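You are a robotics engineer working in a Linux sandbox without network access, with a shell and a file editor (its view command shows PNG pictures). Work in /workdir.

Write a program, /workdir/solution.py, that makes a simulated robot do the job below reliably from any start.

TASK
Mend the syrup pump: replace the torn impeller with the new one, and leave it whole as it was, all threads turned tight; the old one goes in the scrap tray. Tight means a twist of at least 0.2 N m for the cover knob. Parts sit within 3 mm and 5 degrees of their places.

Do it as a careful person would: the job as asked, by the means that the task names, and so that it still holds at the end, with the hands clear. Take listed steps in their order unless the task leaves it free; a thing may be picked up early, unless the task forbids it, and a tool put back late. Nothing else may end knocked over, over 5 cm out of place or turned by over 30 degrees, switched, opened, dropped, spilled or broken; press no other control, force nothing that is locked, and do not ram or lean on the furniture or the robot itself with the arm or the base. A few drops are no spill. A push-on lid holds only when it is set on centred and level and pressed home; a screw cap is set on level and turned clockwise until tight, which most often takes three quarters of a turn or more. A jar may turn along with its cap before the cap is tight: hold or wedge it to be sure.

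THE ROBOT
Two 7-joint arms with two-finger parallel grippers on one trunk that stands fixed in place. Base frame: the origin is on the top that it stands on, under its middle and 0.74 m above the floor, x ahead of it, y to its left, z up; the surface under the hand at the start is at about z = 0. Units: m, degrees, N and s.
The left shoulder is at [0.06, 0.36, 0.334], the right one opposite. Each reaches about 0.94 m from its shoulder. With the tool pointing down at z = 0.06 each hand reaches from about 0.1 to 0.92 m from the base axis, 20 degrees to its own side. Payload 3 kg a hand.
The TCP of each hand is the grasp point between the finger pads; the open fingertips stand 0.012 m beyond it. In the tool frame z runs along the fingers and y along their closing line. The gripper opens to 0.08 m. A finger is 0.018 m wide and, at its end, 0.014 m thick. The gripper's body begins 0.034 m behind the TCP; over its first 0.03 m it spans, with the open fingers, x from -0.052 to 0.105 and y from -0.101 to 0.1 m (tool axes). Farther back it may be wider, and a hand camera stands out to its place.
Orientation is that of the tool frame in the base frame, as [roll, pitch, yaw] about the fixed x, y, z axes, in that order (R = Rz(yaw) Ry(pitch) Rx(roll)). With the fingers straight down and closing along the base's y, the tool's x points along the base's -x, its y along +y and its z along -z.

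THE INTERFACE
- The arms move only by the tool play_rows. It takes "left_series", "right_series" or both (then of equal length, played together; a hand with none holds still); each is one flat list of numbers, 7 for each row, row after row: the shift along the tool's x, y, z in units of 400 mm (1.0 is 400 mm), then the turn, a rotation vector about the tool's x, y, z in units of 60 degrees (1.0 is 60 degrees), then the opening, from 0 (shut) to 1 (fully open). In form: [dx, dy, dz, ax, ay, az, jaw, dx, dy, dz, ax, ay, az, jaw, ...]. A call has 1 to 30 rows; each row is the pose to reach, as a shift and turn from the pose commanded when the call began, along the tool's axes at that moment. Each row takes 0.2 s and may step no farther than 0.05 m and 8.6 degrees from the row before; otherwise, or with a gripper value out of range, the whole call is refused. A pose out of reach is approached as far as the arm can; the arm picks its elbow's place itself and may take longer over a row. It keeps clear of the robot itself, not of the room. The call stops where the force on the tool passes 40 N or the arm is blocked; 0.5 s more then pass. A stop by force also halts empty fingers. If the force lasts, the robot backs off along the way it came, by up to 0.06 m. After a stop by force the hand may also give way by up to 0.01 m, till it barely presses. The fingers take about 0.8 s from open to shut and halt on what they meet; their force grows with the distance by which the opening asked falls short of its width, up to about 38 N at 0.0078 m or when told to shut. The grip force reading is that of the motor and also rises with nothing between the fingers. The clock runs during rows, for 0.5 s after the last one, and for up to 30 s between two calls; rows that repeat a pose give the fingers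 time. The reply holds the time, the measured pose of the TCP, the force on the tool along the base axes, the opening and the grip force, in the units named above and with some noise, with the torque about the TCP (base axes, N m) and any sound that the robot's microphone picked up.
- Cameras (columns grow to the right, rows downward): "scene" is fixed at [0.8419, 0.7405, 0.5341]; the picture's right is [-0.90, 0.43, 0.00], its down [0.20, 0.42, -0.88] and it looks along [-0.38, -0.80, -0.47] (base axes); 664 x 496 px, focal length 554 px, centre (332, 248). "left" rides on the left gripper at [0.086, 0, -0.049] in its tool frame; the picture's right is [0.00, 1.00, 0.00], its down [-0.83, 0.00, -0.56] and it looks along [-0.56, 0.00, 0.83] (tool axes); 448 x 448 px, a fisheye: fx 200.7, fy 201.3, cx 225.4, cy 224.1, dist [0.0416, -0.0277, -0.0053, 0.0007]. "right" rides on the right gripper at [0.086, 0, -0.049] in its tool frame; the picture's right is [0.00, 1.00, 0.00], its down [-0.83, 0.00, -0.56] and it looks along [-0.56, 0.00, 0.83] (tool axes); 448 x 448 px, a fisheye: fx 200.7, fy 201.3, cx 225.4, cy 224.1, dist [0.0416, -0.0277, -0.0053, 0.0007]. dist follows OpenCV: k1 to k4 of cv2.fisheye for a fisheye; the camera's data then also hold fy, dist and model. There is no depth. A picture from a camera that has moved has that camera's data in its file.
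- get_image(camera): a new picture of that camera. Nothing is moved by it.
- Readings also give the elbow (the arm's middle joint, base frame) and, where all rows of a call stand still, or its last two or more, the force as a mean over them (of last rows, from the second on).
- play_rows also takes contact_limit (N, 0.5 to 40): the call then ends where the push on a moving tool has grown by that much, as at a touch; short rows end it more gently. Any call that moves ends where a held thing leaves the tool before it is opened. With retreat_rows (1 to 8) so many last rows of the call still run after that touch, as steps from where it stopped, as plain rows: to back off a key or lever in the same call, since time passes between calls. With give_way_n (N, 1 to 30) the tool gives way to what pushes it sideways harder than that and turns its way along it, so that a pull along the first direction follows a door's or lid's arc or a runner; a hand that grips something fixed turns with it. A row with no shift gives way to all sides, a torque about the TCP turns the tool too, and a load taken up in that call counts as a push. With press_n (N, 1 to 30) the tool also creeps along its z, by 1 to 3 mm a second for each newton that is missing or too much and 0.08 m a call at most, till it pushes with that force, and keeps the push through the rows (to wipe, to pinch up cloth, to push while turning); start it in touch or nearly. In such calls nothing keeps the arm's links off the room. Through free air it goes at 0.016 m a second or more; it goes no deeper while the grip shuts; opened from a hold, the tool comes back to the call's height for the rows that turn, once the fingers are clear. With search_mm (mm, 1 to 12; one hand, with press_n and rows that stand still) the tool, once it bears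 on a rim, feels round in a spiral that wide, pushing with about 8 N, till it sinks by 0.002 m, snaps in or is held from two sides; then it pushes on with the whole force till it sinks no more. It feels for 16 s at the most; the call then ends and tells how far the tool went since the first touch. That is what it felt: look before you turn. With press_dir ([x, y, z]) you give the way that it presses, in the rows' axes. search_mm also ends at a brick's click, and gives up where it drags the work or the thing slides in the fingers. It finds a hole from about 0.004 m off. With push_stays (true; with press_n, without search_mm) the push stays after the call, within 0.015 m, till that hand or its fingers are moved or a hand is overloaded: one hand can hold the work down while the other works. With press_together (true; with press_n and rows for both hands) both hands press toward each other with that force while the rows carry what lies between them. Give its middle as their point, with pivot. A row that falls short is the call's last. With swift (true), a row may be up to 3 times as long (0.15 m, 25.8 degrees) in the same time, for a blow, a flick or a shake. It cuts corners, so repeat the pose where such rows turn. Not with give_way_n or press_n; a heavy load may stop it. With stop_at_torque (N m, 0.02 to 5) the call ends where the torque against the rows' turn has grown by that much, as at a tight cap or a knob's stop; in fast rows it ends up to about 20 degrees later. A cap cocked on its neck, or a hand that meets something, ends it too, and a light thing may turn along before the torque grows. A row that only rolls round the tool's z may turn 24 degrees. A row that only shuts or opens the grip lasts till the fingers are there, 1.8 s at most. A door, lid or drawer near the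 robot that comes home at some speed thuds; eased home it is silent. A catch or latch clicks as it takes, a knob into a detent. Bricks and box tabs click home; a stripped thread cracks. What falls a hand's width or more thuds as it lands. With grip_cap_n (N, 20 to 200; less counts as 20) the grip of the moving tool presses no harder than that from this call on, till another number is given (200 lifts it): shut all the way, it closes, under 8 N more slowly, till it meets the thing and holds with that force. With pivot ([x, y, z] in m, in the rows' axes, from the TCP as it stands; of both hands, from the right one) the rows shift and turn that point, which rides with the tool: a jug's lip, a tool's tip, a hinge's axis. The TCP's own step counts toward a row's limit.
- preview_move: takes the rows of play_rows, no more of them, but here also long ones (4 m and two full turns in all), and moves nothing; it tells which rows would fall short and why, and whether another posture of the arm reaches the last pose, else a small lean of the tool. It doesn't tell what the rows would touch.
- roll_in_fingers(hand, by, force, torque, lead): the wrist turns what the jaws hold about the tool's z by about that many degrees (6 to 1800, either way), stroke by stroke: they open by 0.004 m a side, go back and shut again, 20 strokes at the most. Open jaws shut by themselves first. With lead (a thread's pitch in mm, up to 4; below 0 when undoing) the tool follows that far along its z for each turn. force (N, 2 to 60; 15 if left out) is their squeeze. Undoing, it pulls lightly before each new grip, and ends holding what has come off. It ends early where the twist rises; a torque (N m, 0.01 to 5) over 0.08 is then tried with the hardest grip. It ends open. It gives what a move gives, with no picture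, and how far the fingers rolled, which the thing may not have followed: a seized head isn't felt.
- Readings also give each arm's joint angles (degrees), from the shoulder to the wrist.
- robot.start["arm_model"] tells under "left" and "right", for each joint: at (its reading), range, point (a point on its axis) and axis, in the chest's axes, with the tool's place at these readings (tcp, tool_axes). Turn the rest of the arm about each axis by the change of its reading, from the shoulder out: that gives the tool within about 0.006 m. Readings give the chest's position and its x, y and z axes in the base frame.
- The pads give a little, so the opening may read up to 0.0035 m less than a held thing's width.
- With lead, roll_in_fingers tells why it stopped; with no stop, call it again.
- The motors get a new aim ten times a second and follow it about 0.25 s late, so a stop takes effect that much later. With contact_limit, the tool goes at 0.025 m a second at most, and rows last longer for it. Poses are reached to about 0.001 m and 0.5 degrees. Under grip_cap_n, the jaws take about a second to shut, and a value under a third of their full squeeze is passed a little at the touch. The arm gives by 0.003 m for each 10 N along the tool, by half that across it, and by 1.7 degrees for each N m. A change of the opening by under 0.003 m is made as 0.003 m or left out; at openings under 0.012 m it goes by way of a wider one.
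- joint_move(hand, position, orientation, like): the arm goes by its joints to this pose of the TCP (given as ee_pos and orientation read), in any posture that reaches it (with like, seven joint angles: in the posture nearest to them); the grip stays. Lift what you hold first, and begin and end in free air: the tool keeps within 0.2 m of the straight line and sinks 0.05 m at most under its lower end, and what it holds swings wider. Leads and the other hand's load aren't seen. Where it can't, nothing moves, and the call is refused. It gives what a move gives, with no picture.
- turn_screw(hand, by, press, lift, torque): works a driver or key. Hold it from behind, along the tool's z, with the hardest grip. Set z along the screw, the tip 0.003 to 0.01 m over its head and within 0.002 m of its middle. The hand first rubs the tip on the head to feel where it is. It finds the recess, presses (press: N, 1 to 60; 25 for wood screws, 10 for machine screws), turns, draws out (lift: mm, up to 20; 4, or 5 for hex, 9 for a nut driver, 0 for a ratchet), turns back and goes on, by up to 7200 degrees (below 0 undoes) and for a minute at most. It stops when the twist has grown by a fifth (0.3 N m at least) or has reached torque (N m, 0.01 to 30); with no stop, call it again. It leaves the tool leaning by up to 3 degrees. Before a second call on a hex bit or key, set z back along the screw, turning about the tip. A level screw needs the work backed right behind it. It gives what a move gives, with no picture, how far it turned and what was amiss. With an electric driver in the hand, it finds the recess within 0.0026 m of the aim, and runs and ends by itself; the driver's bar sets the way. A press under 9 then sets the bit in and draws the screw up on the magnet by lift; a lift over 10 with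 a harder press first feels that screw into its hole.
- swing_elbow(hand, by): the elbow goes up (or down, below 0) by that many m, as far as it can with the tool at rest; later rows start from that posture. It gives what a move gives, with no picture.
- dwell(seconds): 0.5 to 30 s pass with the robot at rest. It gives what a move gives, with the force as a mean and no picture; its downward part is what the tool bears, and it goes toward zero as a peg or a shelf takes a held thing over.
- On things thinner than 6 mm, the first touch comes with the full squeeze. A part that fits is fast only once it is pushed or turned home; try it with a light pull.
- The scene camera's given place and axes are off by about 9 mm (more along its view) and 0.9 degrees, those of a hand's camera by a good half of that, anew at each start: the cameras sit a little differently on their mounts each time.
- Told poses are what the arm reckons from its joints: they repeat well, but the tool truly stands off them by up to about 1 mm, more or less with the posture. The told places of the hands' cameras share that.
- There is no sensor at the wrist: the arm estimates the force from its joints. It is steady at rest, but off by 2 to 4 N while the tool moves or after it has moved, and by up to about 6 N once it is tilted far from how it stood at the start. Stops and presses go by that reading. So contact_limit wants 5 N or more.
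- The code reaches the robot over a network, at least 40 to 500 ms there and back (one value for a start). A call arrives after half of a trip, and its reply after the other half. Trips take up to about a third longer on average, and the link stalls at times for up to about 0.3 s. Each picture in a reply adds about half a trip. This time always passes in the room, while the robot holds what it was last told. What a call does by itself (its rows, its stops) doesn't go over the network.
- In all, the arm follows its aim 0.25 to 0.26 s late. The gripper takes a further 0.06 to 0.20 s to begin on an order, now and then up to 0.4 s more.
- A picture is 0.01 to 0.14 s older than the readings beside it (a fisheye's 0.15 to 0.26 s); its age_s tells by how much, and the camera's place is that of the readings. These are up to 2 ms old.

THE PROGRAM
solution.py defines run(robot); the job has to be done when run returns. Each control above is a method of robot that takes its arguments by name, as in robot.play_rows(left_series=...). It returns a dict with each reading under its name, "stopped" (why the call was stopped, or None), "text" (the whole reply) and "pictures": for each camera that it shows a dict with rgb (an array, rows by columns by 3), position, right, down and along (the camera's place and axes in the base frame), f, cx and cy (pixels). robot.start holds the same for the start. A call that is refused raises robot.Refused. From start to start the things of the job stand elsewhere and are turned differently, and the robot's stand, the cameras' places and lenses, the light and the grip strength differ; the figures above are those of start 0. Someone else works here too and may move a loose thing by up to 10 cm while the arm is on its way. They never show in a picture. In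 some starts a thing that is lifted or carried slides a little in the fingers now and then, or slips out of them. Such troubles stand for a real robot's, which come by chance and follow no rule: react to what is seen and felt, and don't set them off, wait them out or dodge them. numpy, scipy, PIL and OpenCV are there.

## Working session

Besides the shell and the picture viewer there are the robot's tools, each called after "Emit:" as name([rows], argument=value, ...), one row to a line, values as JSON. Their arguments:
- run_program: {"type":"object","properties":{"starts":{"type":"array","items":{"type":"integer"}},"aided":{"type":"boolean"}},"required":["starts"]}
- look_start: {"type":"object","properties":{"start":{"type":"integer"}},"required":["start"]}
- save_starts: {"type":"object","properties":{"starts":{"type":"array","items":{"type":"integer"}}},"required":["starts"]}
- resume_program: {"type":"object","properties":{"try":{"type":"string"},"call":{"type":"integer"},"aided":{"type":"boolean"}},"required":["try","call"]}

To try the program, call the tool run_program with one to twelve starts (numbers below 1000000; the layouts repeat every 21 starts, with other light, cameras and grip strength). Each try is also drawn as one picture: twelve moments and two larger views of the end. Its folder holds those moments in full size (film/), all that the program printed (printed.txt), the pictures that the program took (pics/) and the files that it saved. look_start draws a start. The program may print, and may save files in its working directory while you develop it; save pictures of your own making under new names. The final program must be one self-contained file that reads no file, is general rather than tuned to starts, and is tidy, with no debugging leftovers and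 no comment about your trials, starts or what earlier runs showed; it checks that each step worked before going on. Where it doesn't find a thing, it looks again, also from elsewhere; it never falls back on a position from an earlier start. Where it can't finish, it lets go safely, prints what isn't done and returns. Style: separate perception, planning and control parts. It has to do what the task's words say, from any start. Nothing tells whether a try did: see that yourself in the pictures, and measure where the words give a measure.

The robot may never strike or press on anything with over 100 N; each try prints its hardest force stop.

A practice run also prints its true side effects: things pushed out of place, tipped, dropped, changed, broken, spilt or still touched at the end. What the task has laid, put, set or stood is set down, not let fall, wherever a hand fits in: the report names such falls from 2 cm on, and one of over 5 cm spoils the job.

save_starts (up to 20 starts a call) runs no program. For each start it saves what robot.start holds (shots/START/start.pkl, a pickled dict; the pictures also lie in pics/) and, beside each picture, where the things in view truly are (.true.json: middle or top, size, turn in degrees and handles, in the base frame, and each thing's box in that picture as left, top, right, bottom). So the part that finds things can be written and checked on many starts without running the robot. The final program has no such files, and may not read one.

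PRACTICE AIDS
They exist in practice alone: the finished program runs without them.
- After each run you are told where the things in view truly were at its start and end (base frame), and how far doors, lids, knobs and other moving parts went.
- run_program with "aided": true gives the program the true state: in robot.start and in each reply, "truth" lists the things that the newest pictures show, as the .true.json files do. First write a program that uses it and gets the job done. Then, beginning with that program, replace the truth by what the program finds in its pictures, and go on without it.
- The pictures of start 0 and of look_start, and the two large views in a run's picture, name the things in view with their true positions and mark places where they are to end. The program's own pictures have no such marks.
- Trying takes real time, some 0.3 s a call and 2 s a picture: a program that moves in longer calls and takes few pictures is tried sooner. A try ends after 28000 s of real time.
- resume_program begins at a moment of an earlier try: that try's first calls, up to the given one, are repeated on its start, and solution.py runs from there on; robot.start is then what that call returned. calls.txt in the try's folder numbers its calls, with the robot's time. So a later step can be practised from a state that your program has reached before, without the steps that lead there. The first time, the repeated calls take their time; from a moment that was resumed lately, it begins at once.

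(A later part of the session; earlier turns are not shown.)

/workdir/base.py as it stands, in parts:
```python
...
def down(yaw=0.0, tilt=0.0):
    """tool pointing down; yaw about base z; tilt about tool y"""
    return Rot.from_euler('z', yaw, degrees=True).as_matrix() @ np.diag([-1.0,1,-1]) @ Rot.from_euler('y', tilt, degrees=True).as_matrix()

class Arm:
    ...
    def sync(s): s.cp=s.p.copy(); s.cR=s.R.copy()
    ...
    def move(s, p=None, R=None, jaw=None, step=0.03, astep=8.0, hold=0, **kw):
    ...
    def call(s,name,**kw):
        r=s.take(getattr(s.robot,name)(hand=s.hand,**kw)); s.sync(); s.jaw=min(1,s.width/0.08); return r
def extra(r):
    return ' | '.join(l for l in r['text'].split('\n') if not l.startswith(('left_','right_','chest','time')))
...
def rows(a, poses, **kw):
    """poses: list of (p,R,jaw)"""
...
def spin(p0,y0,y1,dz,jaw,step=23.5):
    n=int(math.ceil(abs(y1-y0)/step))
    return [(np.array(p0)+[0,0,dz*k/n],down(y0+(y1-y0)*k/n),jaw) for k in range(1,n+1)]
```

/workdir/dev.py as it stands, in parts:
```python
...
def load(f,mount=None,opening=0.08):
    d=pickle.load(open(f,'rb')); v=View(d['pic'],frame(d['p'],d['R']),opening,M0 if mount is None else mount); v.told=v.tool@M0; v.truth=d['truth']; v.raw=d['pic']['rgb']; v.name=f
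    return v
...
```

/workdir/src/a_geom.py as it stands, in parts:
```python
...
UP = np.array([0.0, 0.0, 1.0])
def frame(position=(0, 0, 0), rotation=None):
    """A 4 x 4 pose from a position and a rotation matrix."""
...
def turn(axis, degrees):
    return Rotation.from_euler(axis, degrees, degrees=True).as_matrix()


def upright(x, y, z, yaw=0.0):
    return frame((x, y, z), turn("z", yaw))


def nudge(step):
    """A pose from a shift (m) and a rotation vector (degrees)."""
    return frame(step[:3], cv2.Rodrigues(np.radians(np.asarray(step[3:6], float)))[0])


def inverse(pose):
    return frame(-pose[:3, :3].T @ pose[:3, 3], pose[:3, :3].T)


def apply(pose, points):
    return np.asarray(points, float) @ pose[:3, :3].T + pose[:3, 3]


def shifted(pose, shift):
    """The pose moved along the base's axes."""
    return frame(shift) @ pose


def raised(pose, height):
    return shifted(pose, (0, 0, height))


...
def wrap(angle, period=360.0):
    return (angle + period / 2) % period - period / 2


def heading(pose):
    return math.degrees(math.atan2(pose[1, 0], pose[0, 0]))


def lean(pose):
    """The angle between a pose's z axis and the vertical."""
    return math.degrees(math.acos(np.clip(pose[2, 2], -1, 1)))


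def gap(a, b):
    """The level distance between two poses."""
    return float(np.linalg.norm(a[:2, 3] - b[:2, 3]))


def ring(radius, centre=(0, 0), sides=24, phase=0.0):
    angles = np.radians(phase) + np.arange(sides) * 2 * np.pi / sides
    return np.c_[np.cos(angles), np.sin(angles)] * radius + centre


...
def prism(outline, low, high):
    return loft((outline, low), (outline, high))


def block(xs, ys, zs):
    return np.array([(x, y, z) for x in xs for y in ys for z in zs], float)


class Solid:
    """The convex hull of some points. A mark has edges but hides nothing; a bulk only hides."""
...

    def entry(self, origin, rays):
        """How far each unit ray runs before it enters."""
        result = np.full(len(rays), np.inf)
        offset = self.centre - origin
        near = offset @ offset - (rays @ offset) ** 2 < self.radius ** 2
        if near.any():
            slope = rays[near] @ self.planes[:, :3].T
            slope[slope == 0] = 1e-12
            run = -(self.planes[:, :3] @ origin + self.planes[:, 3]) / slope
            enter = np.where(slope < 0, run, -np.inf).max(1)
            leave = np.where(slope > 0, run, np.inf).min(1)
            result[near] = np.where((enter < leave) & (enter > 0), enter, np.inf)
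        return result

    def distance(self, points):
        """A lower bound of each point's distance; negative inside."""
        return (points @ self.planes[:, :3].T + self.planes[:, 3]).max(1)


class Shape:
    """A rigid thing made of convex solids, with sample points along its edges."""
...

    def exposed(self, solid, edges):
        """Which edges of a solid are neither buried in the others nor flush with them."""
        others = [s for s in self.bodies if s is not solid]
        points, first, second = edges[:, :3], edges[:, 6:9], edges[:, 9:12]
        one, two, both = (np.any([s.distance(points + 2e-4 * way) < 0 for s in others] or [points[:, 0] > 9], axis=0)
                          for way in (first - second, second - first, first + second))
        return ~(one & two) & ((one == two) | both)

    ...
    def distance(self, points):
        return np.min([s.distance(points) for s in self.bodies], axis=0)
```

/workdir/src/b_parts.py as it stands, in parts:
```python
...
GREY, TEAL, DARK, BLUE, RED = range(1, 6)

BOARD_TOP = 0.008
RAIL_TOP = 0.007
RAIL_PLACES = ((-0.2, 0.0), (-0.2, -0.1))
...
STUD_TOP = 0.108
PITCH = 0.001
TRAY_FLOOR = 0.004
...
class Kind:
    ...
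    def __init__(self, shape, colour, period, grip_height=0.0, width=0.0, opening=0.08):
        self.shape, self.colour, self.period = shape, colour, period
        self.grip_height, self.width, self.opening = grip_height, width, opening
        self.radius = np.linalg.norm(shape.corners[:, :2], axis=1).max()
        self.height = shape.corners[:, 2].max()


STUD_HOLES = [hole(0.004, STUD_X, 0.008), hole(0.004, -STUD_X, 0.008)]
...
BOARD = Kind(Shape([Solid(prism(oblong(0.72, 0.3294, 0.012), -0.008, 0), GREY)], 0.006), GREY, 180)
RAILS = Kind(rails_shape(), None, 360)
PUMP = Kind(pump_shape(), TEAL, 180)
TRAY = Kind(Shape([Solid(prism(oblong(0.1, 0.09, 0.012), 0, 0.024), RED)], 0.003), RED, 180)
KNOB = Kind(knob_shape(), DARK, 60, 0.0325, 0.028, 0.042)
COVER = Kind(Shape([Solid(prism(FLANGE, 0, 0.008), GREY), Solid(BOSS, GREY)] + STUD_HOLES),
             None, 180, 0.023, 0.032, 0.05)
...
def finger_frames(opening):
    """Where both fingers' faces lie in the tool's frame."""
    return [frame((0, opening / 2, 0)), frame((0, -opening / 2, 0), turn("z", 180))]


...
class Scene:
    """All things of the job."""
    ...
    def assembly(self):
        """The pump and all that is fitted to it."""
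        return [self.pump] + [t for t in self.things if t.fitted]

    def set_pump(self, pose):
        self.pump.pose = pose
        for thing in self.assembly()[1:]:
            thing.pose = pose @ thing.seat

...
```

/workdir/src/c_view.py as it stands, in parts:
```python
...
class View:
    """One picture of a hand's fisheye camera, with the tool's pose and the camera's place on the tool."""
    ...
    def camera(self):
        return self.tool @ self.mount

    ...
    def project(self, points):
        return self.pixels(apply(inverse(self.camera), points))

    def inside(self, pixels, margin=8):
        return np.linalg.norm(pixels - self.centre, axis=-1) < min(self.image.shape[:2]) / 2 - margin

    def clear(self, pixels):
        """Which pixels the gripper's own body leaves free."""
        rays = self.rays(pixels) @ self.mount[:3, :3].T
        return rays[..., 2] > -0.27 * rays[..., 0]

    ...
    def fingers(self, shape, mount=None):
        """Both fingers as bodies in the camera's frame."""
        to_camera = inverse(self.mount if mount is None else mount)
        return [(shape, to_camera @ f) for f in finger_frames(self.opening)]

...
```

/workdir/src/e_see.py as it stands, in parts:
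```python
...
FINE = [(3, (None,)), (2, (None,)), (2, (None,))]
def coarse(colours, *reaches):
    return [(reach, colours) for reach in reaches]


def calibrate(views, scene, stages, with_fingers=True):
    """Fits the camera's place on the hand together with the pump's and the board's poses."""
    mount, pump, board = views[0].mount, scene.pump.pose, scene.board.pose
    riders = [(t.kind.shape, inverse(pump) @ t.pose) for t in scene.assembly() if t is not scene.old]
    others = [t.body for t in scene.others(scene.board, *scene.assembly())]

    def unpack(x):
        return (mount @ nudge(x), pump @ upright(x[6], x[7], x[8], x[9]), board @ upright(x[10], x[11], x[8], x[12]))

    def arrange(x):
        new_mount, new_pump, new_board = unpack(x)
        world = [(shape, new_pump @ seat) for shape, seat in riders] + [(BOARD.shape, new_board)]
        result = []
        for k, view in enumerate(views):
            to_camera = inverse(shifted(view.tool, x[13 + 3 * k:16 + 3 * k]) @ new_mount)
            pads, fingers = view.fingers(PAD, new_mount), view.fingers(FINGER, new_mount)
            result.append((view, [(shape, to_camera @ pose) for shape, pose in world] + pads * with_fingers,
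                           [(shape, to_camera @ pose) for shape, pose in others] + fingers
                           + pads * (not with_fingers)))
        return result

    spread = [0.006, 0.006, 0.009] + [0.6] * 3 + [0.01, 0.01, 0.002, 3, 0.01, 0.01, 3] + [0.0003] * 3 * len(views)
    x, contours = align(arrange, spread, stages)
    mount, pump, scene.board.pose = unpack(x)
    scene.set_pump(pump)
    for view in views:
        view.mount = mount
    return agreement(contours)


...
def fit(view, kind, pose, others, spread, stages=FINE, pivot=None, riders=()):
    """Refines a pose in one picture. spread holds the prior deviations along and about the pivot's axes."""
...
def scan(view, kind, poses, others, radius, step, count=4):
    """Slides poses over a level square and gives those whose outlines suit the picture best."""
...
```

Emit:
run_program(starts=[0,1], aided=true)

```text
start 0: the program ran to its end; ended at 42 s after 34 calls; force stops 0; side effects: none; picture: runs/012_start0/film.png
truly, at the start (base frame, m): new impeller middle [0.418, 0.157, 0.026], turned 37.0 degrees; wear plate middle [0.525, 0.02, 0.096], turned 90.0 degrees; pump cover middle [0.525, 0.02, 0.113], turned 90.0 degrees; cover knob middle [0.525, -0.026, 0.124], turned 90.0 degrees; cover knob middle [0.525, 0.066, 0.124], turned 90.0 degrees; scrap tray top [0.535, 0.3, 0.012], turned 90.0 degrees; scrap tray middle [0.535, 0.3, 0.02], turned 90.0 degrees; stapler arm middle [0.34, 0.659, 0.201], turned to -0.0 degrees (shut 0.0, open 9.0); stapler middle [0.34, 0.66, 0.176], turned -100.0 degrees; tape dispenser middle [0.55, 0.65, 0.196], turned -90.0 degrees; syrup pump middle [0.525, 0.02, 0.062], turned 90.0 degrees; syrup pump board middle [0.535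, 0.02, 0.008], turned 90.0 degrees; syrup pump leaflet middle [0.179, 0.063, 0.133], turned 90.0 degrees
truly, at the end (base frame, m): new impeller middle [0.418, 0.157, 0.026], turned 37.0 degrees; wear plate middle [0.525, 0.02, 0.096], turned 90.0 degrees; pump cover middle [0.525, 0.02, 0.113], turned 90.0 degrees; cover knob middle [0.525, -0.026, 0.124], turned 160.0 degrees; cover knob middle [0.525, 0.066, 0.124], turned 90.0 degrees; scrap tray top [0.535, 0.3, 0.012], turned 90.0 degrees; syrup pump middle [0.525, 0.02, 0.062], turned 90.0 degrees; syrup pump board middle [0.535, 0.02, 0.008], turned 90.0 degrees; stapler arm middle [0.34, 0.659, 0.201], turned to -0.0 degrees (shut 0.0, open 9.0); tape dispenser middle [0.55, 0.65, 0.196], turned -90.0 degrees; stapler middle [0.34, 0.66, 0.176], turned -100.0 degrees; scrap tray middle [0.535, 0.3, 0.02], turned 90.0 degrees; syrup pump leaflet middle [0.179, 0.063, 0.133], turned 90.0 degrees
truly, parts that move: stapler arm turns from 0 (shut) to 9 (open) degrees: -0 at the start, -0 to -0 on the way, -0 at the end
shut yaw -0.0 z 0.1404 Tz 0.06 Fz -0.9 w 0.0264  
0->1 yaw 0.9 z 0.1404 Tz 0.06 Fz 0.0 w 0.0264  
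1->2 yaw 1.8 z 0.1404 Tz 0.02 Fz 1.7 w 0.0264  
2->4 yaw 4.0 z 0.1404 Tz -0.11 Fz 2.4 w 0.0264  
4->8 yaw 8.0 z 0.1403 Tz 0.11 Fz 0.3 w 0.0264  
8->16 yaw 15.9 z 0.1404 Tz 0.21 Fz 2.1 w 0.0264  
16->30 yaw 29.8 z 0.1404 Tz -0.05 Fz 1.0 w 0.0264  
30->120 yaw 120.0 z 0.1406 Tz 0.15 Fz 0.7 w 0.0264  
120->40 yaw 39.9 z 0.1404 Tz 0.17 Fz 0.5 w 0.0264  
40->20 yaw 20.1 z 0.1404 Tz 0.15 Fz 2.8 w 0.0264  
20->12 yaw 12.1 z 0.1404 Tz 0.12 Fz 0.4 w 0.0264  
12->8 yaw 8.2 z 0.1403 Tz 0.06 Fz 1.2 w 0.0264  
8->5 yaw 5.0 z 0.1403 Tz 0.28 Fz 1.5 w 0.0264  
5->2 yaw 2.3 z 0.1403 Tz 0.26 Fz 2.3 w 0.0264  
2->0 yaw 0.2 z 0.1403 Tz 0.04 Fz 1.6 w 0.0264  
0->-2 yaw -1.7 z 0.1403 Tz -0.03 Fz 2.3 w 0.0264  
-2->200 yaw -159.9 z 0.1408 Tz 0.12 Fz -0.7 w 0.0264  
200->-50 yaw 166.3 z 0.1407 Tz 0.05 Fz 0.4 w 0.0264 stopped in row 3 (right hand): the torque grew by the amount asked; the commanded pose is now the measured one 
rest yaw 166.3 z 0.1407 Tz -0.01 Fz 0.1 w 0.0264  
166->167 yaw 166.8 z 0.1407 Tz 0.02 Fz -0.2 w 0.0264  
167->169 yaw 168.8 z 0.1407 Tz 0.12 Fz 0.1 w 0.0264  
169->173 yaw 172.9 z 0.1407 Tz 0.00 Fz 1.4 w 0.0264  
173->263 yaw -96.9 z 0.1412 Tz -0.10 Fz -0.6 w 0.0264  
roll yaw 62.8 z 0.1404 Tz 0.11 Fz 1.1 w 0.0416  
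fingers rolled: 200.0 | strokes: 2 35.1
shut yaw 62.7 z 0.1404 Tz 0.12 Fz 1.3 w 0.0264  
62->63 yaw 62.7 z 0.1404 Tz 0.11 Fz 1.2 w 0.0264  
63->64 yaw 64.1 z 0.1404 Tz 0.05 Fz 1.0 w 0.0264  
64->66 yaw 65.9 z 0.1404 Tz 0.12 Fz 1.2 w 0.0264  
66->70 yaw 69.9 z 0.1404 Tz 0.33 Fz 1.1 w 0.0264

start 1: the program ran to its end; ended at 44 s after 34 calls; force stops 0; side effects: none; picture: runs/012_start1/film.png
truly, at the start (base frame, m): new impeller middle [0.398, 0.136, 0.026], turned 39.0 degrees; wear plate middle [0.525, 0.02, 0.096], turned 90.0 degrees; pump cover middle [0.525, 0.02, 0.113], turned 90.0 degrees; cover knob middle [0.525, -0.026, 0.124], turned 90.0 degrees; cover knob middle [0.525, 0.066, 0.124], turned 90.0 degrees; scrap tray top [0.535, 0.3, 0.012], turned 90.0 degrees; scrap tray middle [0.535, 0.3, 0.02], turned 90.0 degrees; stapler middle [0.34, 0.66, 0.176], turned -100.0 degrees; stapler arm middle [0.34, 0.659, 0.201], turned to -0.0 degrees (shut 0.0, open 9.0); tape dispenser middle [0.55, 0.65, 0.196], turned -90.0 degrees; syrup pump leaflet middle [0.199, 0.067, 0.133], turned 101.0 degrees; syrup pump middle [0.525, 0.02, 0.062], turned 90.0 degrees; syrup pump board middle [0.535, 0.02, 0.008], turned 90.0 degrees
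truly, at the end (base frame, m): new impeller middle [0.398, 0.136, 0.026], turned 39.0 degrees; wear plate middle [0.525, 0.02, 0.096], turned 90.0 degrees; pump cover middle [0.525, 0.02, 0.113], turned 90.0 degrees; cover knob middle [0.525, -0.026, 0.124], turned -177.0 degrees; cover knob middle [0.525, 0.066, 0.124], turned 90.0 degrees; scrap tray top [0.535, 0.3, 0.012], turned 90.0 degrees; syrup pump middle [0.525, 0.02, 0.062], turned 90.0 degrees; syrup pump board middle [0.535, 0.02, 0.008], turned 90.0 degrees; stapler arm middle [0.34, 0.659, 0.201], turned to -0.0 degrees (shut 0.0, open 9.0); tape dispenser middle [0.55, 0.65, 0.196], turned -90.0 degrees; stapler middle [0.34, 0.66, 0.176], turned -100.0 degrees; syrup pump leaflet middle [0.199, 0.067, 0.133], turned 101.0 degrees; scrap tray middle [0.535, 0.3, 0.02], turned 90.0 degrees
truly, parts that move: stapler arm turns from 0 (shut) to 9 (open) degrees: -0 at the start, -0 to -0 on the way, -0 at the end
shut yaw -0.0 z 0.1406 Tz 0.00 Fz 0.0 w 0.0264  
0->1 yaw 0.9 z 0.1406 Tz -0.01 Fz -0.9 w 0.0264  
1->2 yaw 2.0 z 0.1406 Tz -0.16 Fz -0.6 w 0.0264  
2->4 yaw 3.9 z 0.1406 Tz -0.17 Fz -0.3 w 0.0264  
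4->8 yaw 7.8 z 0.1406 Tz -0.10 Fz -1.0 w 0.0264  
8->16 yaw 16.1 z 0.1406 Tz 0.05 Fz -0.3 w 0.0264  
16->30 yaw 30.0 z 0.1406 Tz -0.01 Fz -0.1 w 0.0264  
30->120 yaw 120.0 z 0.1409 Tz -0.05 Fz -0.8 w 0.0264  
120->40 yaw 39.9 z 0.1406 Tz 0.01 Fz -1.6 w 0.0264  
40->20 yaw 20.0 z 0.1406 Tz -0.13 Fz 0.1 w 0.0264  
20->12 yaw 12.1 z 0.1406 Tz 0.01 Fz -0.5 w 0.0264  
12->8 yaw 8.2 z 0.1406 Tz -0.10 Fz 1.1 w 0.0264  
8->5 yaw 5.1 z 0.1405 Tz -0.09 Fz 0.6 w 0.0264  
5->2 yaw 2.4 z 0.1405 Tz 0.03 Fz 0.9 w 0.0264  
2->0 yaw 0.3 z 0.1405 Tz 0.20 Fz 0.1 w 0.0264  
0->-2 yaw -1.6 z 0.1405 Tz -0.12 Fz 1.0 w 0.0264  
-2->200 yaw -160.0 z 0.1411 Tz -0.17 Fz -0.1 w 0.0264  
200->-50 yaw -171.8 z 0.1410 Tz -0.01 Fz -1.2 w 0.0264 stopped in row 2 (right hand): the torque grew by the amount asked; the commanded pose is now the measured one 
rest yaw -171.8 z 0.1410 Tz -0.06 Fz -1.2 w 0.0264  
-171->-170 yaw -170.0 z 0.1410 Tz -0.15 Fz -1.0 w 0.0264  
-170->-168 yaw -168.2 z 0.1410 Tz -0.13 Fz 0.0 w 0.0264  
-168->-164 yaw -163.9 z 0.1411 Tz 0.04 Fz -0.7 w 0.0264  
-164->-74 yaw -73.9 z 0.1414 Tz -0.10 Fz 0.4 w 0.0264  
roll yaw 85.9 z 0.1406 Tz 0.01 Fz 0.1 w 0.0416  
fingers rolled: 200.0 | strokes: 2 37.7
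shut yaw 85.9 z 0.1409 Tz 0.02 Fz -1.0 w 0.0264  
85->86 yaw 85.9 z 0.1409 Tz 0.01 Fz -1.1 w 0.0264  
86->87 yaw 86.9 z 0.1409 Tz 0.08 Fz -1.0 w 0.0264  
87->89 yaw 89.1 z 0.1409 Tz 0.04 Fz -1.3 w 0.0264  
89->93 yaw 93.0 z 0.1409 Tz 0.02 Fz -0.7 w 0.0264
```

```bash
cd /workdir && cat > e2.py <<'E'
def run(robot):
    b=Arm(robot,'right'); a=Arm(robot,'left')
    T={t['name']:t for t in robot.start['truth'] if 'centre' in t}
    P=np.array(T['wear plate']['centre'])*[1,1,0]; K=P+[0,-0.046,0.1405]
    a.move([0.45,0.38,0.36])
    b.move(K+[0,0,0.05],down(120),jaw=0.52); b.move(K,step=0.01,hold=1); b.move(jaw=0)
    def yaw(): return np.degrees(np.arctan2(-b.R[0,1],b.R[1,1]))
    def tq(tag):
        r=b.last
        print(tag,'yaw %.1f Tz %.2f w %.4f'%(yaw(),r['right_ft_torque'][2],b.width),r['stopped'] or '',[l for l in r['text'].split('\n') if 'sound' in l or 'hear' in l or 'crack' in l] or '')
    def knobs(): print('   ',[t['yaw'] for t in robot.get_image(camera='right')['truth'] if t['name']=='cover knob'])
    def to(y0,y1,step=23.5,**kw): rows(b,spin(b.cp,y0,y1,(y1-y0)/360*0.001,0,step),**kw); tq('%d->%d'%(y0,y1))
    y=120
    for n in (115,110,105,100,95,90,80,70,60,40,20,0,-30): 
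        to(y,n); y=n
        if n in (100,60,-30): knobs()
        if b.last['stopped']: break
    b.move(jaw=0.6); b.move(K+[0,0,0.06]); b.sync()
    K=P+[0,0.046,0.1405]
    b.move(K+[0,0,0.05],down(0),jaw=0.52); b.move(K,step=0.01,hold=1); b.move(jaw=0); to(0,60)
    for tor in (0.3,0.3,0.45):
        t=b.last['time']; r=b.call('roll_in_fingers',by=200,force=15,torque=tor,lead=1); tq('roll'); print(extra(r)[:600],r['time']-t); knobs()
    b.move(jaw=0.6); b.move(K+[0,0,0.06])
E
cat base.py e2.py > solution.py
```

```text
(no output)
```

Emit:
run_program(starts=[0,1], aided=true)

```text
start 0: the program ran to its end; ended at 86 s after 34 calls; force stops 0; side effects: none; picture: runs/013_start0/film.png
truly, at the start (base frame, m): new impeller middle [0.418, 0.157, 0.026], turned 37.0 degrees; wear plate middle [0.525, 0.02, 0.096], turned 90.0 degrees; pump cover middle [0.525, 0.02, 0.113], turned 90.0 degrees; cover knob middle [0.525, -0.026, 0.124], turned 90.0 degrees; cover knob middle [0.525, 0.066, 0.124], turned 90.0 degrees; scrap tray top [0.535, 0.3, 0.012], turned 90.0 degrees; scrap tray middle [0.535, 0.3, 0.02], turned 90.0 degrees; stapler arm middle [0.34, 0.659, 0.201], turned to -0.0 degrees (shut 0.0, open 9.0); stapler middle [0.34, 0.66, 0.176], turned -100.0 degrees; tape dispenser middle [0.55, 0.65, 0.196], turned -90.0 degrees; syrup pump middle [0.525, 0.02, 0.062], turned 90.0 degrees; syrup pump board middle [0.535, 0.02, 0.008], turned 90.0 degrees; syrup pump leaflet middle [0.179, 0.063, 0.133], turned 90.0 degrees
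truly, at the end (base frame, m): new impeller middle [0.418, 0.157, 0.026], turned 37.0 degrees; wear plate middle [0.525, 0.02, 0.096], turned 90.0 degrees; pump cover middle [0.525, 0.02, 0.113], turned 90.0 degrees; cover knob middle [0.525, -0.026, 0.124], turned 51.0 degrees; cover knob middle [0.525, 0.066, 0.124], turned 64.0 degrees; scrap tray top [0.535, 0.3, 0.012], turned 90.0 degrees; syrup pump middle [0.525, 0.02, 0.062], turned 90.0 degrees; syrup pump board middle [0.535, 0.02, 0.008], turned 90.0 degrees; scrap tray middle [0.535, 0.3, 0.02], turned 90.0 degrees; stapler arm middle [0.34, 0.659, 0.201], turned to -0.0 degrees (shut 0.0, open 9.0); tape dispenser middle [0.55, 0.65, 0.196], turned -90.0 degrees; stapler middle [0.34, 0.66, 0.176], turned -100.0 degrees; syrup pump leaflet middle [0.179, 0.063, 0.133], turned 90.0 degrees
truly, parts that move: stapler arm turns from 0 (shut) to 9 (open) degrees: -0 at the start, -0 to -0 on the way, -0 at the end
120->115 yaw 115.5 Tz 0.30 w 0.0263  
115->110 yaw 110.3 Tz 0.39 w 0.0263  
110->105 yaw 105.6 Tz 0.39 w 0.0263  
105->100 yaw 100.9 Tz 0.52 w 0.0263  
    [71.0, 90.0]
100->95 yaw 95.7 Tz 0.53 w 0.0263  
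95->90 yaw 90.5 Tz 0.33 w 0.0259  
90->80 yaw 80.9 Tz 0.50 w 0.0257  
80->70 yaw 71.0 Tz 0.82 w 0.0257  
70->60 yaw 61.1 Tz 0.92 w 0.0259  
    [52.0, 90.0]
60->40 yaw 40.2 Tz 0.30 w 0.0259  
40->20 yaw 20.7 Tz 0.39 w 0.0264  
20->0 yaw 1.0 Tz 0.53 w 0.0260  
0->-30 yaw -28.7 Tz 0.84 w 0.0259  
    [51.0, 90.0]
0->60 yaw 59.8 Tz -0.08 w 0.0264  
roll yaw -35.7 Tz 0.08 w 0.0421 the twist at the wrist rose to the torque asked for 
fingers rolled: 64.0 | strokes: 3 | stopped: the twist at the wrist rose to the torque asked for 14.799999999999997
    [51.0, 71.0]
roll yaw -38.4 Tz 0.15 w 0.0412 the twist at the wrist rose to the torque asked for 
fingers rolled: 1.0 | strokes: 2 | stopped: the twist at the wrist rose to the torque asked for 12.200000000000003
    [51.0, 70.0]
roll yaw 1.8 Tz 0.00 w 0.0407  
fingers rolled: 200.0 | strokes: 4 30.900000000000006
    [51.0, 64.0]

start 1: the program ran to its end; ended at 70 s after 34 calls; force stops 0; side effects: none; picture: runs/013_start1/film.png
truly, at the start (base frame, m): new impeller middle [0.398, 0.136, 0.026], turned 39.0 degrees; wear plate middle [0.525, 0.02, 0.096], turned 90.0 degrees; pump cover middle [0.525, 0.02, 0.113], turned 90.0 degrees; cover knob middle [0.525, -0.026, 0.124], turned 90.0 degrees; cover knob middle [0.525, 0.066, 0.124], turned 90.0 degrees; scrap tray top [0.535, 0.3, 0.012], turned 90.0 degrees; scrap tray middle [0.535, 0.3, 0.02], turned 90.0 degrees; stapler middle [0.34, 0.66, 0.176], turned -100.0 degrees; stapler arm middle [0.34, 0.659, 0.201], turned to -0.0 degrees (shut 0.0, open 9.0); tape dispenser middle [0.55, 0.65, 0.196], turned -90.0 degrees; syrup pump leaflet middle [0.199, 0.067, 0.133], turned 101.0 degrees; syrup pump middle [0.525, 0.02, 0.062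], turned 90.0 degrees; syrup pump board middle [0.535, 0.02, 0.008], turned 90.0 degrees
truly, at the end (base frame, m): new impeller middle [0.398, 0.136, 0.026], turned 39.0 degrees; wear plate middle [0.525, 0.02, 0.096], turned 90.0 degrees; pump cover middle [0.525, 0.02, 0.113], turned 90.0 degrees; cover knob middle [0.525, -0.026, 0.124], turned 50.0 degrees; cover knob middle [0.525, 0.066, 0.124], turned 66.0 degrees; scrap tray top [0.535, 0.3, 0.012], turned 90.0 degrees; syrup pump middle [0.525, 0.02, 0.062], turned 90.0 degrees; syrup pump board middle [0.535, 0.02, 0.008], turned 90.0 degrees; scrap tray middle [0.535, 0.3, 0.02], turned 90.0 degrees; syrup pump leaflet middle [0.199, 0.067, 0.133], turned 101.0 degrees; stapler arm middle [0.34, 0.659, 0.201], turned to -0.0 degrees (shut 0.0, open 9.0); tape dispenser middle [0.55, 0.65, 0.196], turned -90.0 degrees; stapler middle [0.34, 0.66, 0.176], turned -100.0 degrees
truly, parts that move: stapler arm turns from 0 (shut) to 9 (open) degrees: -0 at the start, -0 to -0 on the way, -0 at the end
120->115 yaw 115.6 Tz 0.12 w 0.0264  
115->110 yaw 110.6 Tz 0.09 w 0.0264  
110->105 yaw 105.6 Tz 0.27 w 0.0264  
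105->100 yaw 100.9 Tz 0.54 w 0.0264  
    [71.0, 90.0]
100->95 yaw 95.9 Tz 0.37 w 0.0264  
95->90 yaw 90.7 Tz 0.37 w 0.0261  
90->80 yaw 80.7 Tz 0.38 w 0.0257  
80->70 yaw 71.1 Tz 0.44 w 0.0259  
70->60 yaw 61.0 Tz 0.38 w 0.0259  
    [52.0, 90.0]
60->40 yaw 40.1 Tz 0.22 w 0.0260  
40->20 yaw 20.5 Tz 0.42 w 0.0264  
20->0 yaw 1.2 Tz 0.62 w 0.0259  
0->-30 yaw -28.8 Tz 0.45 w 0.0259  
    [50.0, 90.0]
0->60 yaw 60.0 Tz 0.06 w 0.0263  
roll yaw -23.1 Tz 0.02 w 0.0410 the twist at the wrist rose to the torque asked for 
fingers rolled: 74.0 | strokes: 3 | stopped: the twist at the wrist rose to the torque asked for 14.800000000000004
    [50.0, 81.0]
roll yaw -33.9 Tz -0.07 w 0.0411 the twist at the wrist rose to the torque asked for 
fingers rolled: 1.0 | strokes: 2 | stopped: the twist at the wrist rose to the torque asked for 13.299999999999997
    [50.0, 73.0]
roll yaw -43.1 Tz 0.06 w 0.0412 the twist at the wrist rose to the torque asked for 
fingers rolled: 1.0 | strokes: 2 | stopped: the twist at the wrist rose to the torque asked for 12.5
    [50.0, 66.0]
```

```bash
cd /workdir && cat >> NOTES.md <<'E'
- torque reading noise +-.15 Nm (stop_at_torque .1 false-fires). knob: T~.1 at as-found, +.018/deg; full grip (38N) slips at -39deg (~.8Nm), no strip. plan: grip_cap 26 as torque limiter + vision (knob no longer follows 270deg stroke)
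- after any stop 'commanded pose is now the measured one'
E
python3 - <<'E'
s=open('/workdir/src/a_geom.py').read()
s=s.replace('''    def entry(self, origin, rays):''','''    def skin(self, spacing):
        """Points all over the surface."""
        points = []
        for a, b, c in self.hull.points[self.hull.simplices]:
            count = math.ceil(np.linalg.norm([b - a, c - a, c - b], axis=1).max() / spacing)
            u, v = np.triu_indices(count + 1)
            points.append(a + np.outer(u, b - a) / count + np.outer(count - v, c - a) / count)
        return np.vstack(points)

    def entry(self, origin, rays):''')
s=s.replace('''    def exposed(self, solid, edges):''','''    @functools.cached_property
    def skin(self):
        points = np.vstack([s.skin(0.004) for s in self.bodies])
        return points[np.unique((points / 0.005).round(), axis=0, return_index=True)[1]]

    def exposed(self, solid, edges):''')
open('/workdir/src/a_geom.py','w').write(s)
s=open('/workdir/src/e_see.py').read()
s=s.replace("[0.01, 0.01, 0.002, 3, 0.01, 0.01, 3]","[0.01, 0.01, 0.0005, 3, 0.01, 0.01, 3]")
s+='''

def turned(pose, degrees):
    """The pose turned about the vertical through its origin."""
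    return frame(pose[:3, 3], turn("z", degrees) @ pose[:3, :3])


def scenery(scene, *things):
    return [t.body for t in scene.others(scene.board, *things)]


def candidates(view, scene, thing, centres, radius, step, yaws, count):
    """The most promising level poses of a thing around some places."""
    group = scene.assembly() if thing is scene.pump else [thing]
    hiding = scenery(scene, *group) if len(centres) == 1 and radius < 0.02 else []
    found = []
    for centre in centres:
        pixel = view.project(centre[:3, 3])
        if view.inside(pixel, -40) and view.clear(pixel - (0, 40)):
            found += scan(view, thing.kind, [turned(centre, yaw) for yaw in yaws], hiding, radius, step)
    return [pose for _, pose in sorted(found, key=lambda entry: -entry[0])[:count]]


def settle(view, scene, thing, pose, slack):
    """Fits a thing that rests level near a pose."""
    group = scene.assembly() if thing is scene.pump else [thing]
    stages = (coarse((thing.kind.colour,), 5, 3) if thing.kind.colour else []) + FINE
    if thing is scene.tray:
        stages = coarse((RED,), 8, 5, 3)
    for _ in range(2):
        height = scene.level(thing, pose)
        pose = along_sight(view, pose, height)
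        riders = [(t.kind.shape, pose @ t.seat) for t in group[1:] if t is not scene.old]
        sighting = fit(view, thing.kind, pose, scenery(scene, *group), (slack, slack, 0, 0, 0, 6), stages, None, riders)
        pose = sighting.pose
        if abs(scene.level(thing, pose) - height) < 0.001:
            break
    return sighting


def along_sight(view, pose, height):
    """The pose slid along the line of sight to another height."""
    sight = pose[:3, 3] - view.camera[:3, 3]
    return shifted(pose, sight * (height - pose[2, 3]) / sight[2])


def find_near(view, scene, thing):
    """Looks for a loose thing where it was last seen."""
    step = 0.004 if thing in (scene.pump, scene.tray) else 0.002
    poses = candidates(view, scene, thing, [thing.pose], 4 * step, step, range(-20, 21, 5), 2)
    return best_sighting(thing, [settle(view, scene, thing, pose, 0.003) for pose in [thing.pose] + poses])


def find_anywhere(view, scene, thing):
    """Looks for a loose thing in the whole picture."""
    step = 0.008 if thing in (scene.pump, scene.tray) else 0.004
    size = 30 * step
    centres = [upright(x, y, BOARD_TOP) for x in np.arange(WORK_X[0] + size / 2, WORK_X[1] + size / 2, size)
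               for y in np.arange(WORK_Y[0] + size / 2, WORK_Y[1] + size / 2, size)]
    poses = candidates(view, scene, thing, centres, size / 2, step, range(0, thing.kind.period, 12), 8)
    sightings = [settle(view, scene, thing, pose, 0.006) for pose in poses]
    twins = [t for t in scene.others(thing) if t.kind is thing.kind]
    return best_sighting(thing, [s for s in sightings if all(gap(s.pose, t.pose) > t.kind.radius for t in twins)])


def best_sighting(thing, sightings):
    best = max(sightings, key=lambda s: s.score, default=None)
    return best if best and best.score > thing.kind.least_score else None


def find_board(view, scene):
    """The board under the pump, turned so that its rails are where the picture has them."""
    poses = [turned(scene.pump.pose, yaw) for yaw in range(-30, 31, 5)]
    found = scan(view, BOARD, poses, [], 0.12, 0.012, 1)
    return found[0][1] if found else None


def find_rails(view, scene):
    """Which way round the board lies, told by its rails."""
    poses = [turned(scene.board.pose, yaw) for yaw in (0, 180)]
    hiding = scenery(scene, scene.rails)
    return max(poses, key=lambda pose: fit(view, RAILS, pose, hiding, (0.001, 0.001, 0, 0, 0, 0.1)).edges)


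def find_on_seat(view, scene, thing):
    """The height and turn of a thing that sits on its stud or shaft."""
    seat, kind = scene.pump.pose @ thing.seat, thing.kind
    yaws = range(0, 60, 15) if kind.period == 60 else (0,)
    spread = (0.0003, 0.0003, 0.003, 0.3, 0.3, 10 if kind.period == 60 else 1)
    stages = (coarse((kind.colour,), 5, 3) if kind.colour else coarse((None,), 4)) + FINE
    sightings = [fit(view, kind, raised(turned(seat, yaw), rise), scenery(scene, thing), spread, stages)
                 for rise in (0, 0.003, 0.006) for yaw in yaws]
    return best_sighting(thing, sightings)


def find_in_hand(view, scene, thing, grasp):
    """A held thing's pose, which may have shifted between the fingers."""
    kind, others = thing.kind, scenery(scene, thing)
    stages = (coarse((kind.colour,), 6, 4) if kind.colour else coarse((None,), 5, 4)) + FINE

    def attempt(change, spread):
        return fit(view, kind, view.tool @ nudge(change) @ grasp, others, spread, stages, view.tool)

    sighting = attempt(np.zeros(6), (0.001, 0.0003, 0.0007, 0.4, 1.5, 4))
    if sighting.score > kind.good_score:
        return sighting
    sightings = [attempt((x, 0, z, 0, tilt, 0), (0.002, 0.0003, 0.002, 0.7, 5, 6))
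                 for x in (-0.003, 0, 0.003) for z in (0, 0.004) for tilt in (-16, -8, 0, 8, 16)]
    sighting.score += 0.04
    return best_sighting(thing, [sighting] + sightings)
'''
open('/workdir/src/e_see.py','w').write(s)
s=open('/workdir/src/b_parts.py').read()
s=s.replace('''        self.height = shape.corners[:, 2].max()
''','''        self.height = shape.corners[:, 2].max()
        self.least_score, self.good_score = 0.45, 0.68
''')
s=s.replace('''BOARD_TOP = 0.008
''','''WORK_X, WORK_Y = (0.26, 0.74), (-0.48, 0.48)
BOARD_TOP = 0.008
''')
s+='''
    def level(self, thing, pose):
        """The height of what a loose thing rests on at that place."""
        if thing is self.pump or self.board.pose is None:
            return self.pump.pose[2, 3] if self.pump.pose is not None else BOARD_TOP
        top = self.board.pose[2, 3]
        if thing is not self.tray and self.in_tray(pose):
            return top + TRAY_FLOOR
        if self.rails.pose is not None and thing is not self.tray:
            points = apply(inverse(pose) @ self.rails.pose, RAILS.shape.points) * (1, 1, 0) + (0, 0, 0.001)
            if (thing.kind.shape.distance(points) < 0).sum() > 8:
                return top + RAIL_TOP
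        x, y, _ = apply(inverse(self.board.pose), pose[:3, 3])
        return top if BOARD.shape.distance(np.array([[x, y, -0.004]]))[0] < 0 else top - BOARD_TOP

    def in_tray(self, pose):
        if self.tray.pose is None:
            return False
        x, y, _ = apply(inverse(self.tray.pose), pose[:3, 3])
        return abs(x) < 0.047 and abs(y) < 0.042
'''
open('/workdir/src/b_parts.py','w').write(s)
E
cat > src/head.py <<'E'
"""Mends the syrup pump: takes it apart, scraps the torn impeller, fits the new one and closes it again."""

import functools
import math

import cv2
import numpy as np
from scipy.spatial import ConvexHull
from scipy.spatial.transform import Rotation


E
cat > src/f_plan.py <<'E'
# ---------------------------------------------------------------------------
# Planning. A place of a hand is (x, y, z, yaw, tilt): at yaw 0 its camera is
# on the robot's side, and a positive tilt about the closing line lifts it.
# ---------------------------------------------------------------------------

FINGERTIP = 0.012
POINTING_DOWN = np.diag([-1.0, 1.0, -1.0])
PALM = Shape([Solid(block((-0.03, 0.03), (-0.103, 0.103), (-0.034, -0.11)), GREY, "bulk"),
              Solid(block((-0.054, 0.107), (-0.028, 0.028), (-0.034, -0.09)), GREY, "bulk"),
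              Solid(prism(ring(0.08, sides=12), -0.11, -0.25), GREY, "bulk")])
JAW = Shape([Solid(np.vstack([block((-0.01, 0.01), (0, 0.015), (FINGERTIP, -0.007)),
                              block((-0.011, 0.011), (0, 0.028), (-0.024, -0.034))]), GREY, "bulk")])


def hand_pose(place):
    return frame(place[:3], turn("z", place[3]) @ POINTING_DOWN @ turn("y", place[4]))


def place_of(pose, near_yaw):
    yaw = near_yaw + wrap(math.degrees(math.atan2(-pose[0, 1], pose[1, 1])) - near_yaw)
    along = (turn("z", yaw) @ POINTING_DOWN).T @ pose[:3, 2]
    return np.r_[pose[:3, 3], yaw, math.degrees(math.atan2(along[0], along[2]))]


def above(place, height):
    return np.asarray(place, float) + (0, 0, height, 0, 0)


def mid_yaw(side, point):
    """The yaw at which an arm's wrist is in the middle of its range."""
    return math.degrees(math.atan2(point[1] - side * 0.36, point[0] - 0.06)) - side * 45


def reachable_yaws(side, point, yaw, period, margin=150):
    middle = mid_yaw(side, point)
    return np.arange(yaw + period * math.ceil((middle - margin - yaw) / period), middle + margin, period)


class Surroundings:
    """What a hand has to keep clear of: the things, the board and the leaflet that leans back behind it."""

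    def __init__(self, scene, *skipped):
        things = scene.others(scene.board, scene.rails, *skipped)
        self.points = np.vstack([apply(t.pose, t.kind.shape.skin) for t in things])
        self.floor = scene.board.pose[2, 3]
        self.back = scene.board.pose[:3, 1] * -np.sign(scene.board.pose[0, 1])
        self.edge = scene.board.pose[:3, 3] @ self.back + 0.18

    def room(self, place, opening):
        """The least distance of the hand from anything, at a place and on the way down to it."""
        tool = hand_pose(place)
        near = self.points[np.linalg.norm(self.points[:, :2] - place[:2], axis=1) < 0.2]
        local = np.vstack([apply(inverse(tool), near - rise * UP) for rise in (0, 0.025, 0.05)] + [UP])
        corners = apply(tool, PALM.corners)
        return min(PALM.distance(local).min(),
                   *(JAW.distance(apply(inverse(f), local)).min() for f in finger_frames(opening)),
                   corners[:, 2].min() - self.floor,
                   0.9 * (self.edge + 0.45 * corners[:, 2] - corners @ self.back).min())

    def free(self, pose, radius):
        return np.linalg.norm(self.points[:, :2] - pose[:2, 3], axis=1).min() > radius


def roomiest(places, side, around, opening):
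    """Of some places, the one with enough room that strains the wrist least, and its room."""
    rooms = [around.room(place, opening) for place in places]
    merits = [min(room, 0.015) * 1e4 - 0.1 * abs(place[3] - mid_yaw(side, place)) - abs(place[4])
              for place, room in zip(places, rooms)]
    best = int(np.argmax(merits))
    return places[best], rooms[best]


def plan_grip(side, scene, thing):
    """Where the hand takes a thing: from straight above, or else leaning away from what is in the way."""
    kind, around = thing.kind, Surroundings(scene, thing)
    point = apply(thing.pose, (0, 0, kind.grip_height))
    yaws = reachable_yaws(side, point, heading(thing.pose), kind.period)
    place, room = roomiest([np.r_[point, yaw, 0] for yaw in yaws], side, around, kind.opening)
    if room < 0.005 and not thing.fitted:
        places = [np.r_[point + UP * 0.009 * abs(math.sin(math.radians(tilt))) / 2, yaw, tilt]
                  for yaw in yaws for tilt in (-20, -10, 0, 10, 20, 30, 40)]
        place, room = roomiest(places, side, around, kind.opening)
    return place


def plan_release(side, scene, thing, grasp, target, period):
    """Where the hand has to be for a held thing to lie at a target, turned by any multiple of the period."""
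    first = place_of(target @ inverse(grasp), 0)
    places = [place_of(turned(target, yaw - first[3]) @ inverse(grasp), yaw)
              for yaw in reachable_yaws(side, first, first[3], period)]
    return roomiest(places, side, Surroundings(scene, thing), thing.kind.opening)


def plan_rest(side, scene, thing, grasp, avoided):
    """A place to lay a thing down: flat parts on the rails, small ones on a free part of the board."""
    board, around = scene.board.pose, Surroundings(scene, thing)
    rails = [scene.rails.pose @ upright(x, y, RAIL_TOP) for x, y in RAIL_PLACES]
    wish = np.array([0.5, side * 0.15]) if thing.kind.period == 60 else rails[0][:2, 3]
    wish += (scene.pump.pose[:2, 3] - (0.5, 0) - (0.07, 0)) * (thing.kind.period == 60)
    spots = [board @ upright(x, y, 0) for x in np.arange(-0.3, 0.301, 0.02) for y in np.arange(-0.12, 0.121, 0.02)]
    spots = sorted((s for s in spots if min(gap(s, r) for r in rails) > 0.07 + thing.kind.radius),
                   key=lambda s: np.linalg.norm(s[:2, 3] - wish))
    if thing.kind.period == 180:
        spots = (rails[::-1] if thing is scene.cover else rails) + spots
    for spot in spots:
        if around.free(spot, thing.kind.radius + 0.008) and all(gap(spot, a) > 0.04 for a in avoided):
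            place, room = plan_release(side, scene, thing, grasp, spot, 180 if thing.kind.period == 180 else 30)
            if room > 0.012:
                return place
    return None


def cruising_height(scene, load, grasp):
    """How high the hand has to travel for itself and its load to clear everything."""
    top = max(apply(t.pose, t.kind.shape.corners)[:, 2].max() for t in scene.others(load))
    hang = apply(grasp, load.kind.shape.corners)[:, 2].max() if load else 0
    return top + max(hang, FINGERTIP) + 0.014
E
cat > src/g_arm.py <<'E'
# ---------------------------------------------------------------------------
# Control
# ---------------------------------------------------------------------------

FULL_GRIP = 200
STIFFNESS = 2200.0


class Trouble(Exception):
    """A step did not work out."""


class Arm:
    """One arm with its gripper and camera. aim is the commanded pose and tool the measured one."""

    def __init__(self, robot, name):
        self.robot, self.name, self.side = robot, name, 1 if name == "left" else -1
        self.load, self.grasp = None, None
        self.read(robot.start)
        self.aim, self.opening = self.tool, self.width
        self.yaw = 0.0
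        self.yaw = place_of(self.tool, mid_yaw(self.side, self.tool[:3, 3]))[3]
        picture = robot.start["pictures"][name]
        axes = Rotation.from_matrix(np.c_[picture["right"], picture["down"], picture["along"]]).as_matrix()
        self.mount = inverse(self.tool) @ frame(picture["position"], axes)

    def read(self, reply):
        self.tool = frame(reply[self.name + "_ee_pos"], turn("xyz", reply[self.name + "_orientation"]))
        self.force = np.array(reply[self.name + "_wrist_force"])
        self.width = reply[self.name + "_gripper_width"]

    @property
    def place(self):
        return place_of(self.tool, self.yaw)

    def play(self, steps, **options):
        """Plays steps of (shift, rotation vector) from the aim. Tells whether they all ran."""
        rows = [float(value) for step in steps
                for value in (*np.divide(step[:3], 0.4), *np.divide(step[3:], 60), min(self.opening / 0.08, 1))]
        reply = self.robot.play_rows(**{self.name + "_series": rows}, **options)
        self.read(reply)
        ended = self.aim @ nudge(steps[-1])
        self.aim = self.tool if reply["stopped"] or "press_n" in options else ended
        self.yaw = place_of(self.aim, mid_yaw(self.side, self.tool[:3, 3]))[3]
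        if self.load:
            if self.width < 0.6 * self.load.kind.width:
                name, self.load = self.load.name, None
                raise Trouble(f"the {name} slipped out of the fingers")
            self.load.pose = self.tool @ self.grasp
        return not reply["stopped"]

    def move(self, *places, pace=0.035, **options):
        """Goes through places in straight lines, pausing at each. Tells whether it got to the last."""
        if np.linalg.norm(self.tool[:3, 3] - self.aim[:3, 3]) > 0.0012:
            self.aim = self.tool
        last, path = place_of(self.aim, self.yaw), []
        for place in places:
            change = np.asarray(place, float) - last
            count = math.ceil(max(np.linalg.norm(change[:3]) / pace, np.linalg.norm(change[3:]) / 7.5, 1e-6))
            path += [last + change * min(k / count, 1) for k in range(1, count + 2)]
            last = path[-1]
        for start in range(0, len(path), 22):
            changes = [inverse(self.aim) @ hand_pose(place) for place in path[start:start + 22]]
            steps = [np.r_[c[:3, 3], Rotation.from_matrix(c[:3, :3]).as_rotvec(degrees=True)] for c in changes]
            if not self.play(steps, **options):
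                return False
        return True

    def travel(self, place, height):
        """Goes up to a height, across and down to a place, all through free air."""
        here, place = self.place, np.asarray(place, float)
        way = [above(end, height - end[2]) for end in (here, place) if end[2] < height - 0.002]
        if np.linalg.norm(place[:2] - here[:2]) < 0.012 and abs(place[3:] - here[3:]).max() < 12:
            way = []
        for _ in range(2):
            if not self.move(*way, place):
                raise Trouble(f"the {self.name} hand was stopped on its way")
            miss = self.place - place
            if np.linalg.norm(miss[:3]) < 0.002 and abs(miss[3:]).max() < 2:
                return
            way = []
        raise Trouble(f"the {self.name} hand could not reach its place")

    def rise(self, height, pace=0.01, **options):
        """Shifts the aim straight up or down, which also works while the hand is in touch."""
        count = math.ceil(abs(height) / pace)
        shift = self.aim[:3, :3].T @ UP * height
        return self.play([np.r_[shift * min(k / count, 1), 0, 0, 0] for k in range(1, count + 2)], **options)

    def roll(self, degrees, rise=0.0, **options):
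        """Turns the upright hand anticlockwise, seen from above."""
        count = math.ceil(abs(degrees) / 23)
        return self.play([np.array([0, 0, -rise, 0, 0, -degrees]) * k / count for k in range(1, count + 1)], **options)

    def press(self, force, rows):
        self.play([np.zeros(6)] * rows, press_n=force)

    def ease(self):
        """Takes back what the hand still presses with."""
        if self.force[2] > 5:
            self.rise((self.force[2] - 2) / STIFFNESS)

    def shut(self, force=FULL_GRIP):
        self.opening = 0.0
        self.play([np.zeros(6)], grip_cap_n=force)

    def open(self, opening):
        self.load, self.opening = None, opening
        self.play([np.zeros(6)])

    def take(self, thing):
        """Notes that the shut fingers hold a thing, which they have centred between them."""
        self.load, self.grasp = thing, inverse(self.tool) @ thing.pose
        middle = apply(self.grasp, (0, 0, thing.kind.grip_height))
        self.grasp = shifted(self.grasp, (0, -middle[1], 0))
        thing.fitted = False

    def look(self):
        picture = self.robot.get_image(camera=self.name)["pictures"][self.name]
        return View(picture, self.tool, self.width, self.mount)
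E
cat > src/h_job.py <<'E'
# ---------------------------------------------------------------------------
# The job
# ---------------------------------------------------------------------------

ATTEMPTS = 6
HOVER = 0.04
TIGHTENING_GRIP = 26
LOOKOUTS = ((0.58, 0.0), (0.58, 0.2), (0.48, -0.1), (0.68, 0.1))


class Job:
    def __init__(self, robot):
        self.scene = Scene()
        self.left, self.right = Arm(robot, "left"), Arm(robot, "right")
        self.to_do = []

    # Getting about and looking

    def travel(self, arm, place):
        height = cruising_height(self.scene, arm.load, arm.grasp) if self.scene.pump.pose is not None else 0.25
        arm.travel(place, height)

    def park(self, arm):
        self.travel(arm, (0.48, arm.side * 0.38, 0.32, 0, 0))

    def views_around(self, arm):
        """Pictures of the work from one lookout after the other."""
        for x, y in LOOKOUTS:
            self.travel(arm, (x, arm.side * (y + 0.02), 0.3, 0, 15))
            yield arm.look()

    def survey(self, arm):
        """Finds the pump and its board, and how the arm's camera sits on its mount."""
        scene = self.scene
        arm.opening = 0.08
        for overview in self.views_around(arm):
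            known = scene.pump.pose
            sighting = find_anywhere(overview, scene, scene.pump)
            if not sighting:
                continue
            yaw = heading(sighting.pose)
            yaw += 180 * round(((90 if known is None else heading(known)) - yaw) / 180)
            scene.set_pump(upright(*sighting.pose[:2, 3], BOARD_TOP, yaw))
            scene.board.pose = find_board(overview, scene)
            if scene.board.pose is None:
                continue
            calibrate([overview], scene, coarse((TEAL, GREY), 12, 8, 4), False)
            views, arm.mount, arm.opening = [overview], overview.mount, 0.044
            x, y = scene.pump.pose[:2, 3]
            for ahead, yaw, tilt in ((0.02, 0, 20), (0, -180 * arm.side, 0), (0, -90 * arm.side, 0)):
                self.travel(arm, (x + ahead, y, 0.18, yaw, tilt))
                views.append(arm.look())
            calibrate(views, scene, coarse((TEAL, GREY), 16, 10, 6, 4), False)
            if calibrate(views, scene, FINE) > 0.65:
                arm.mount = overview.mount
                scene.rails.pose = find_rails(overview, scene)
                for thing in (scene.tray, scene.new):
                    sighting = find_anywhere(overview, scene, thing)
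                    thing.pose = sighting.pose if sighting else thing.pose
                return
        raise Trouble("the pump was not found")

    def note(self, thing, pose):
        """Keeps a thing's new pose, with the turn that its symmetry allows nearest to the old one."""
        if thing.pose is not None:
            change = heading(thing.pose) - heading(pose)
            pose = turned(pose, change - wrap(change, thing.kind.period))
        if thing is self.scene.pump:
            self.scene.set_pump(pose)
        else:
            thing.pose = pose

    def locate(self, arm, thing, view):
        """Finds a loose thing in the picture, or else from elsewhere. Tells whether it was where expected."""
        scene, before = self.scene, thing.pose
        sighting = before is not None and find_near(view, scene, thing)
        near = bool(sighting)
        sighting = sighting or find_anywhere(view, scene, thing)
        if not sighting:
            sighting = next(filter(None, (find_anywhere(v, scene, thing) for v in self.views_around(arm))), None)
        if not sighting:
            raise Trouble(f"the {thing.name} was not found")
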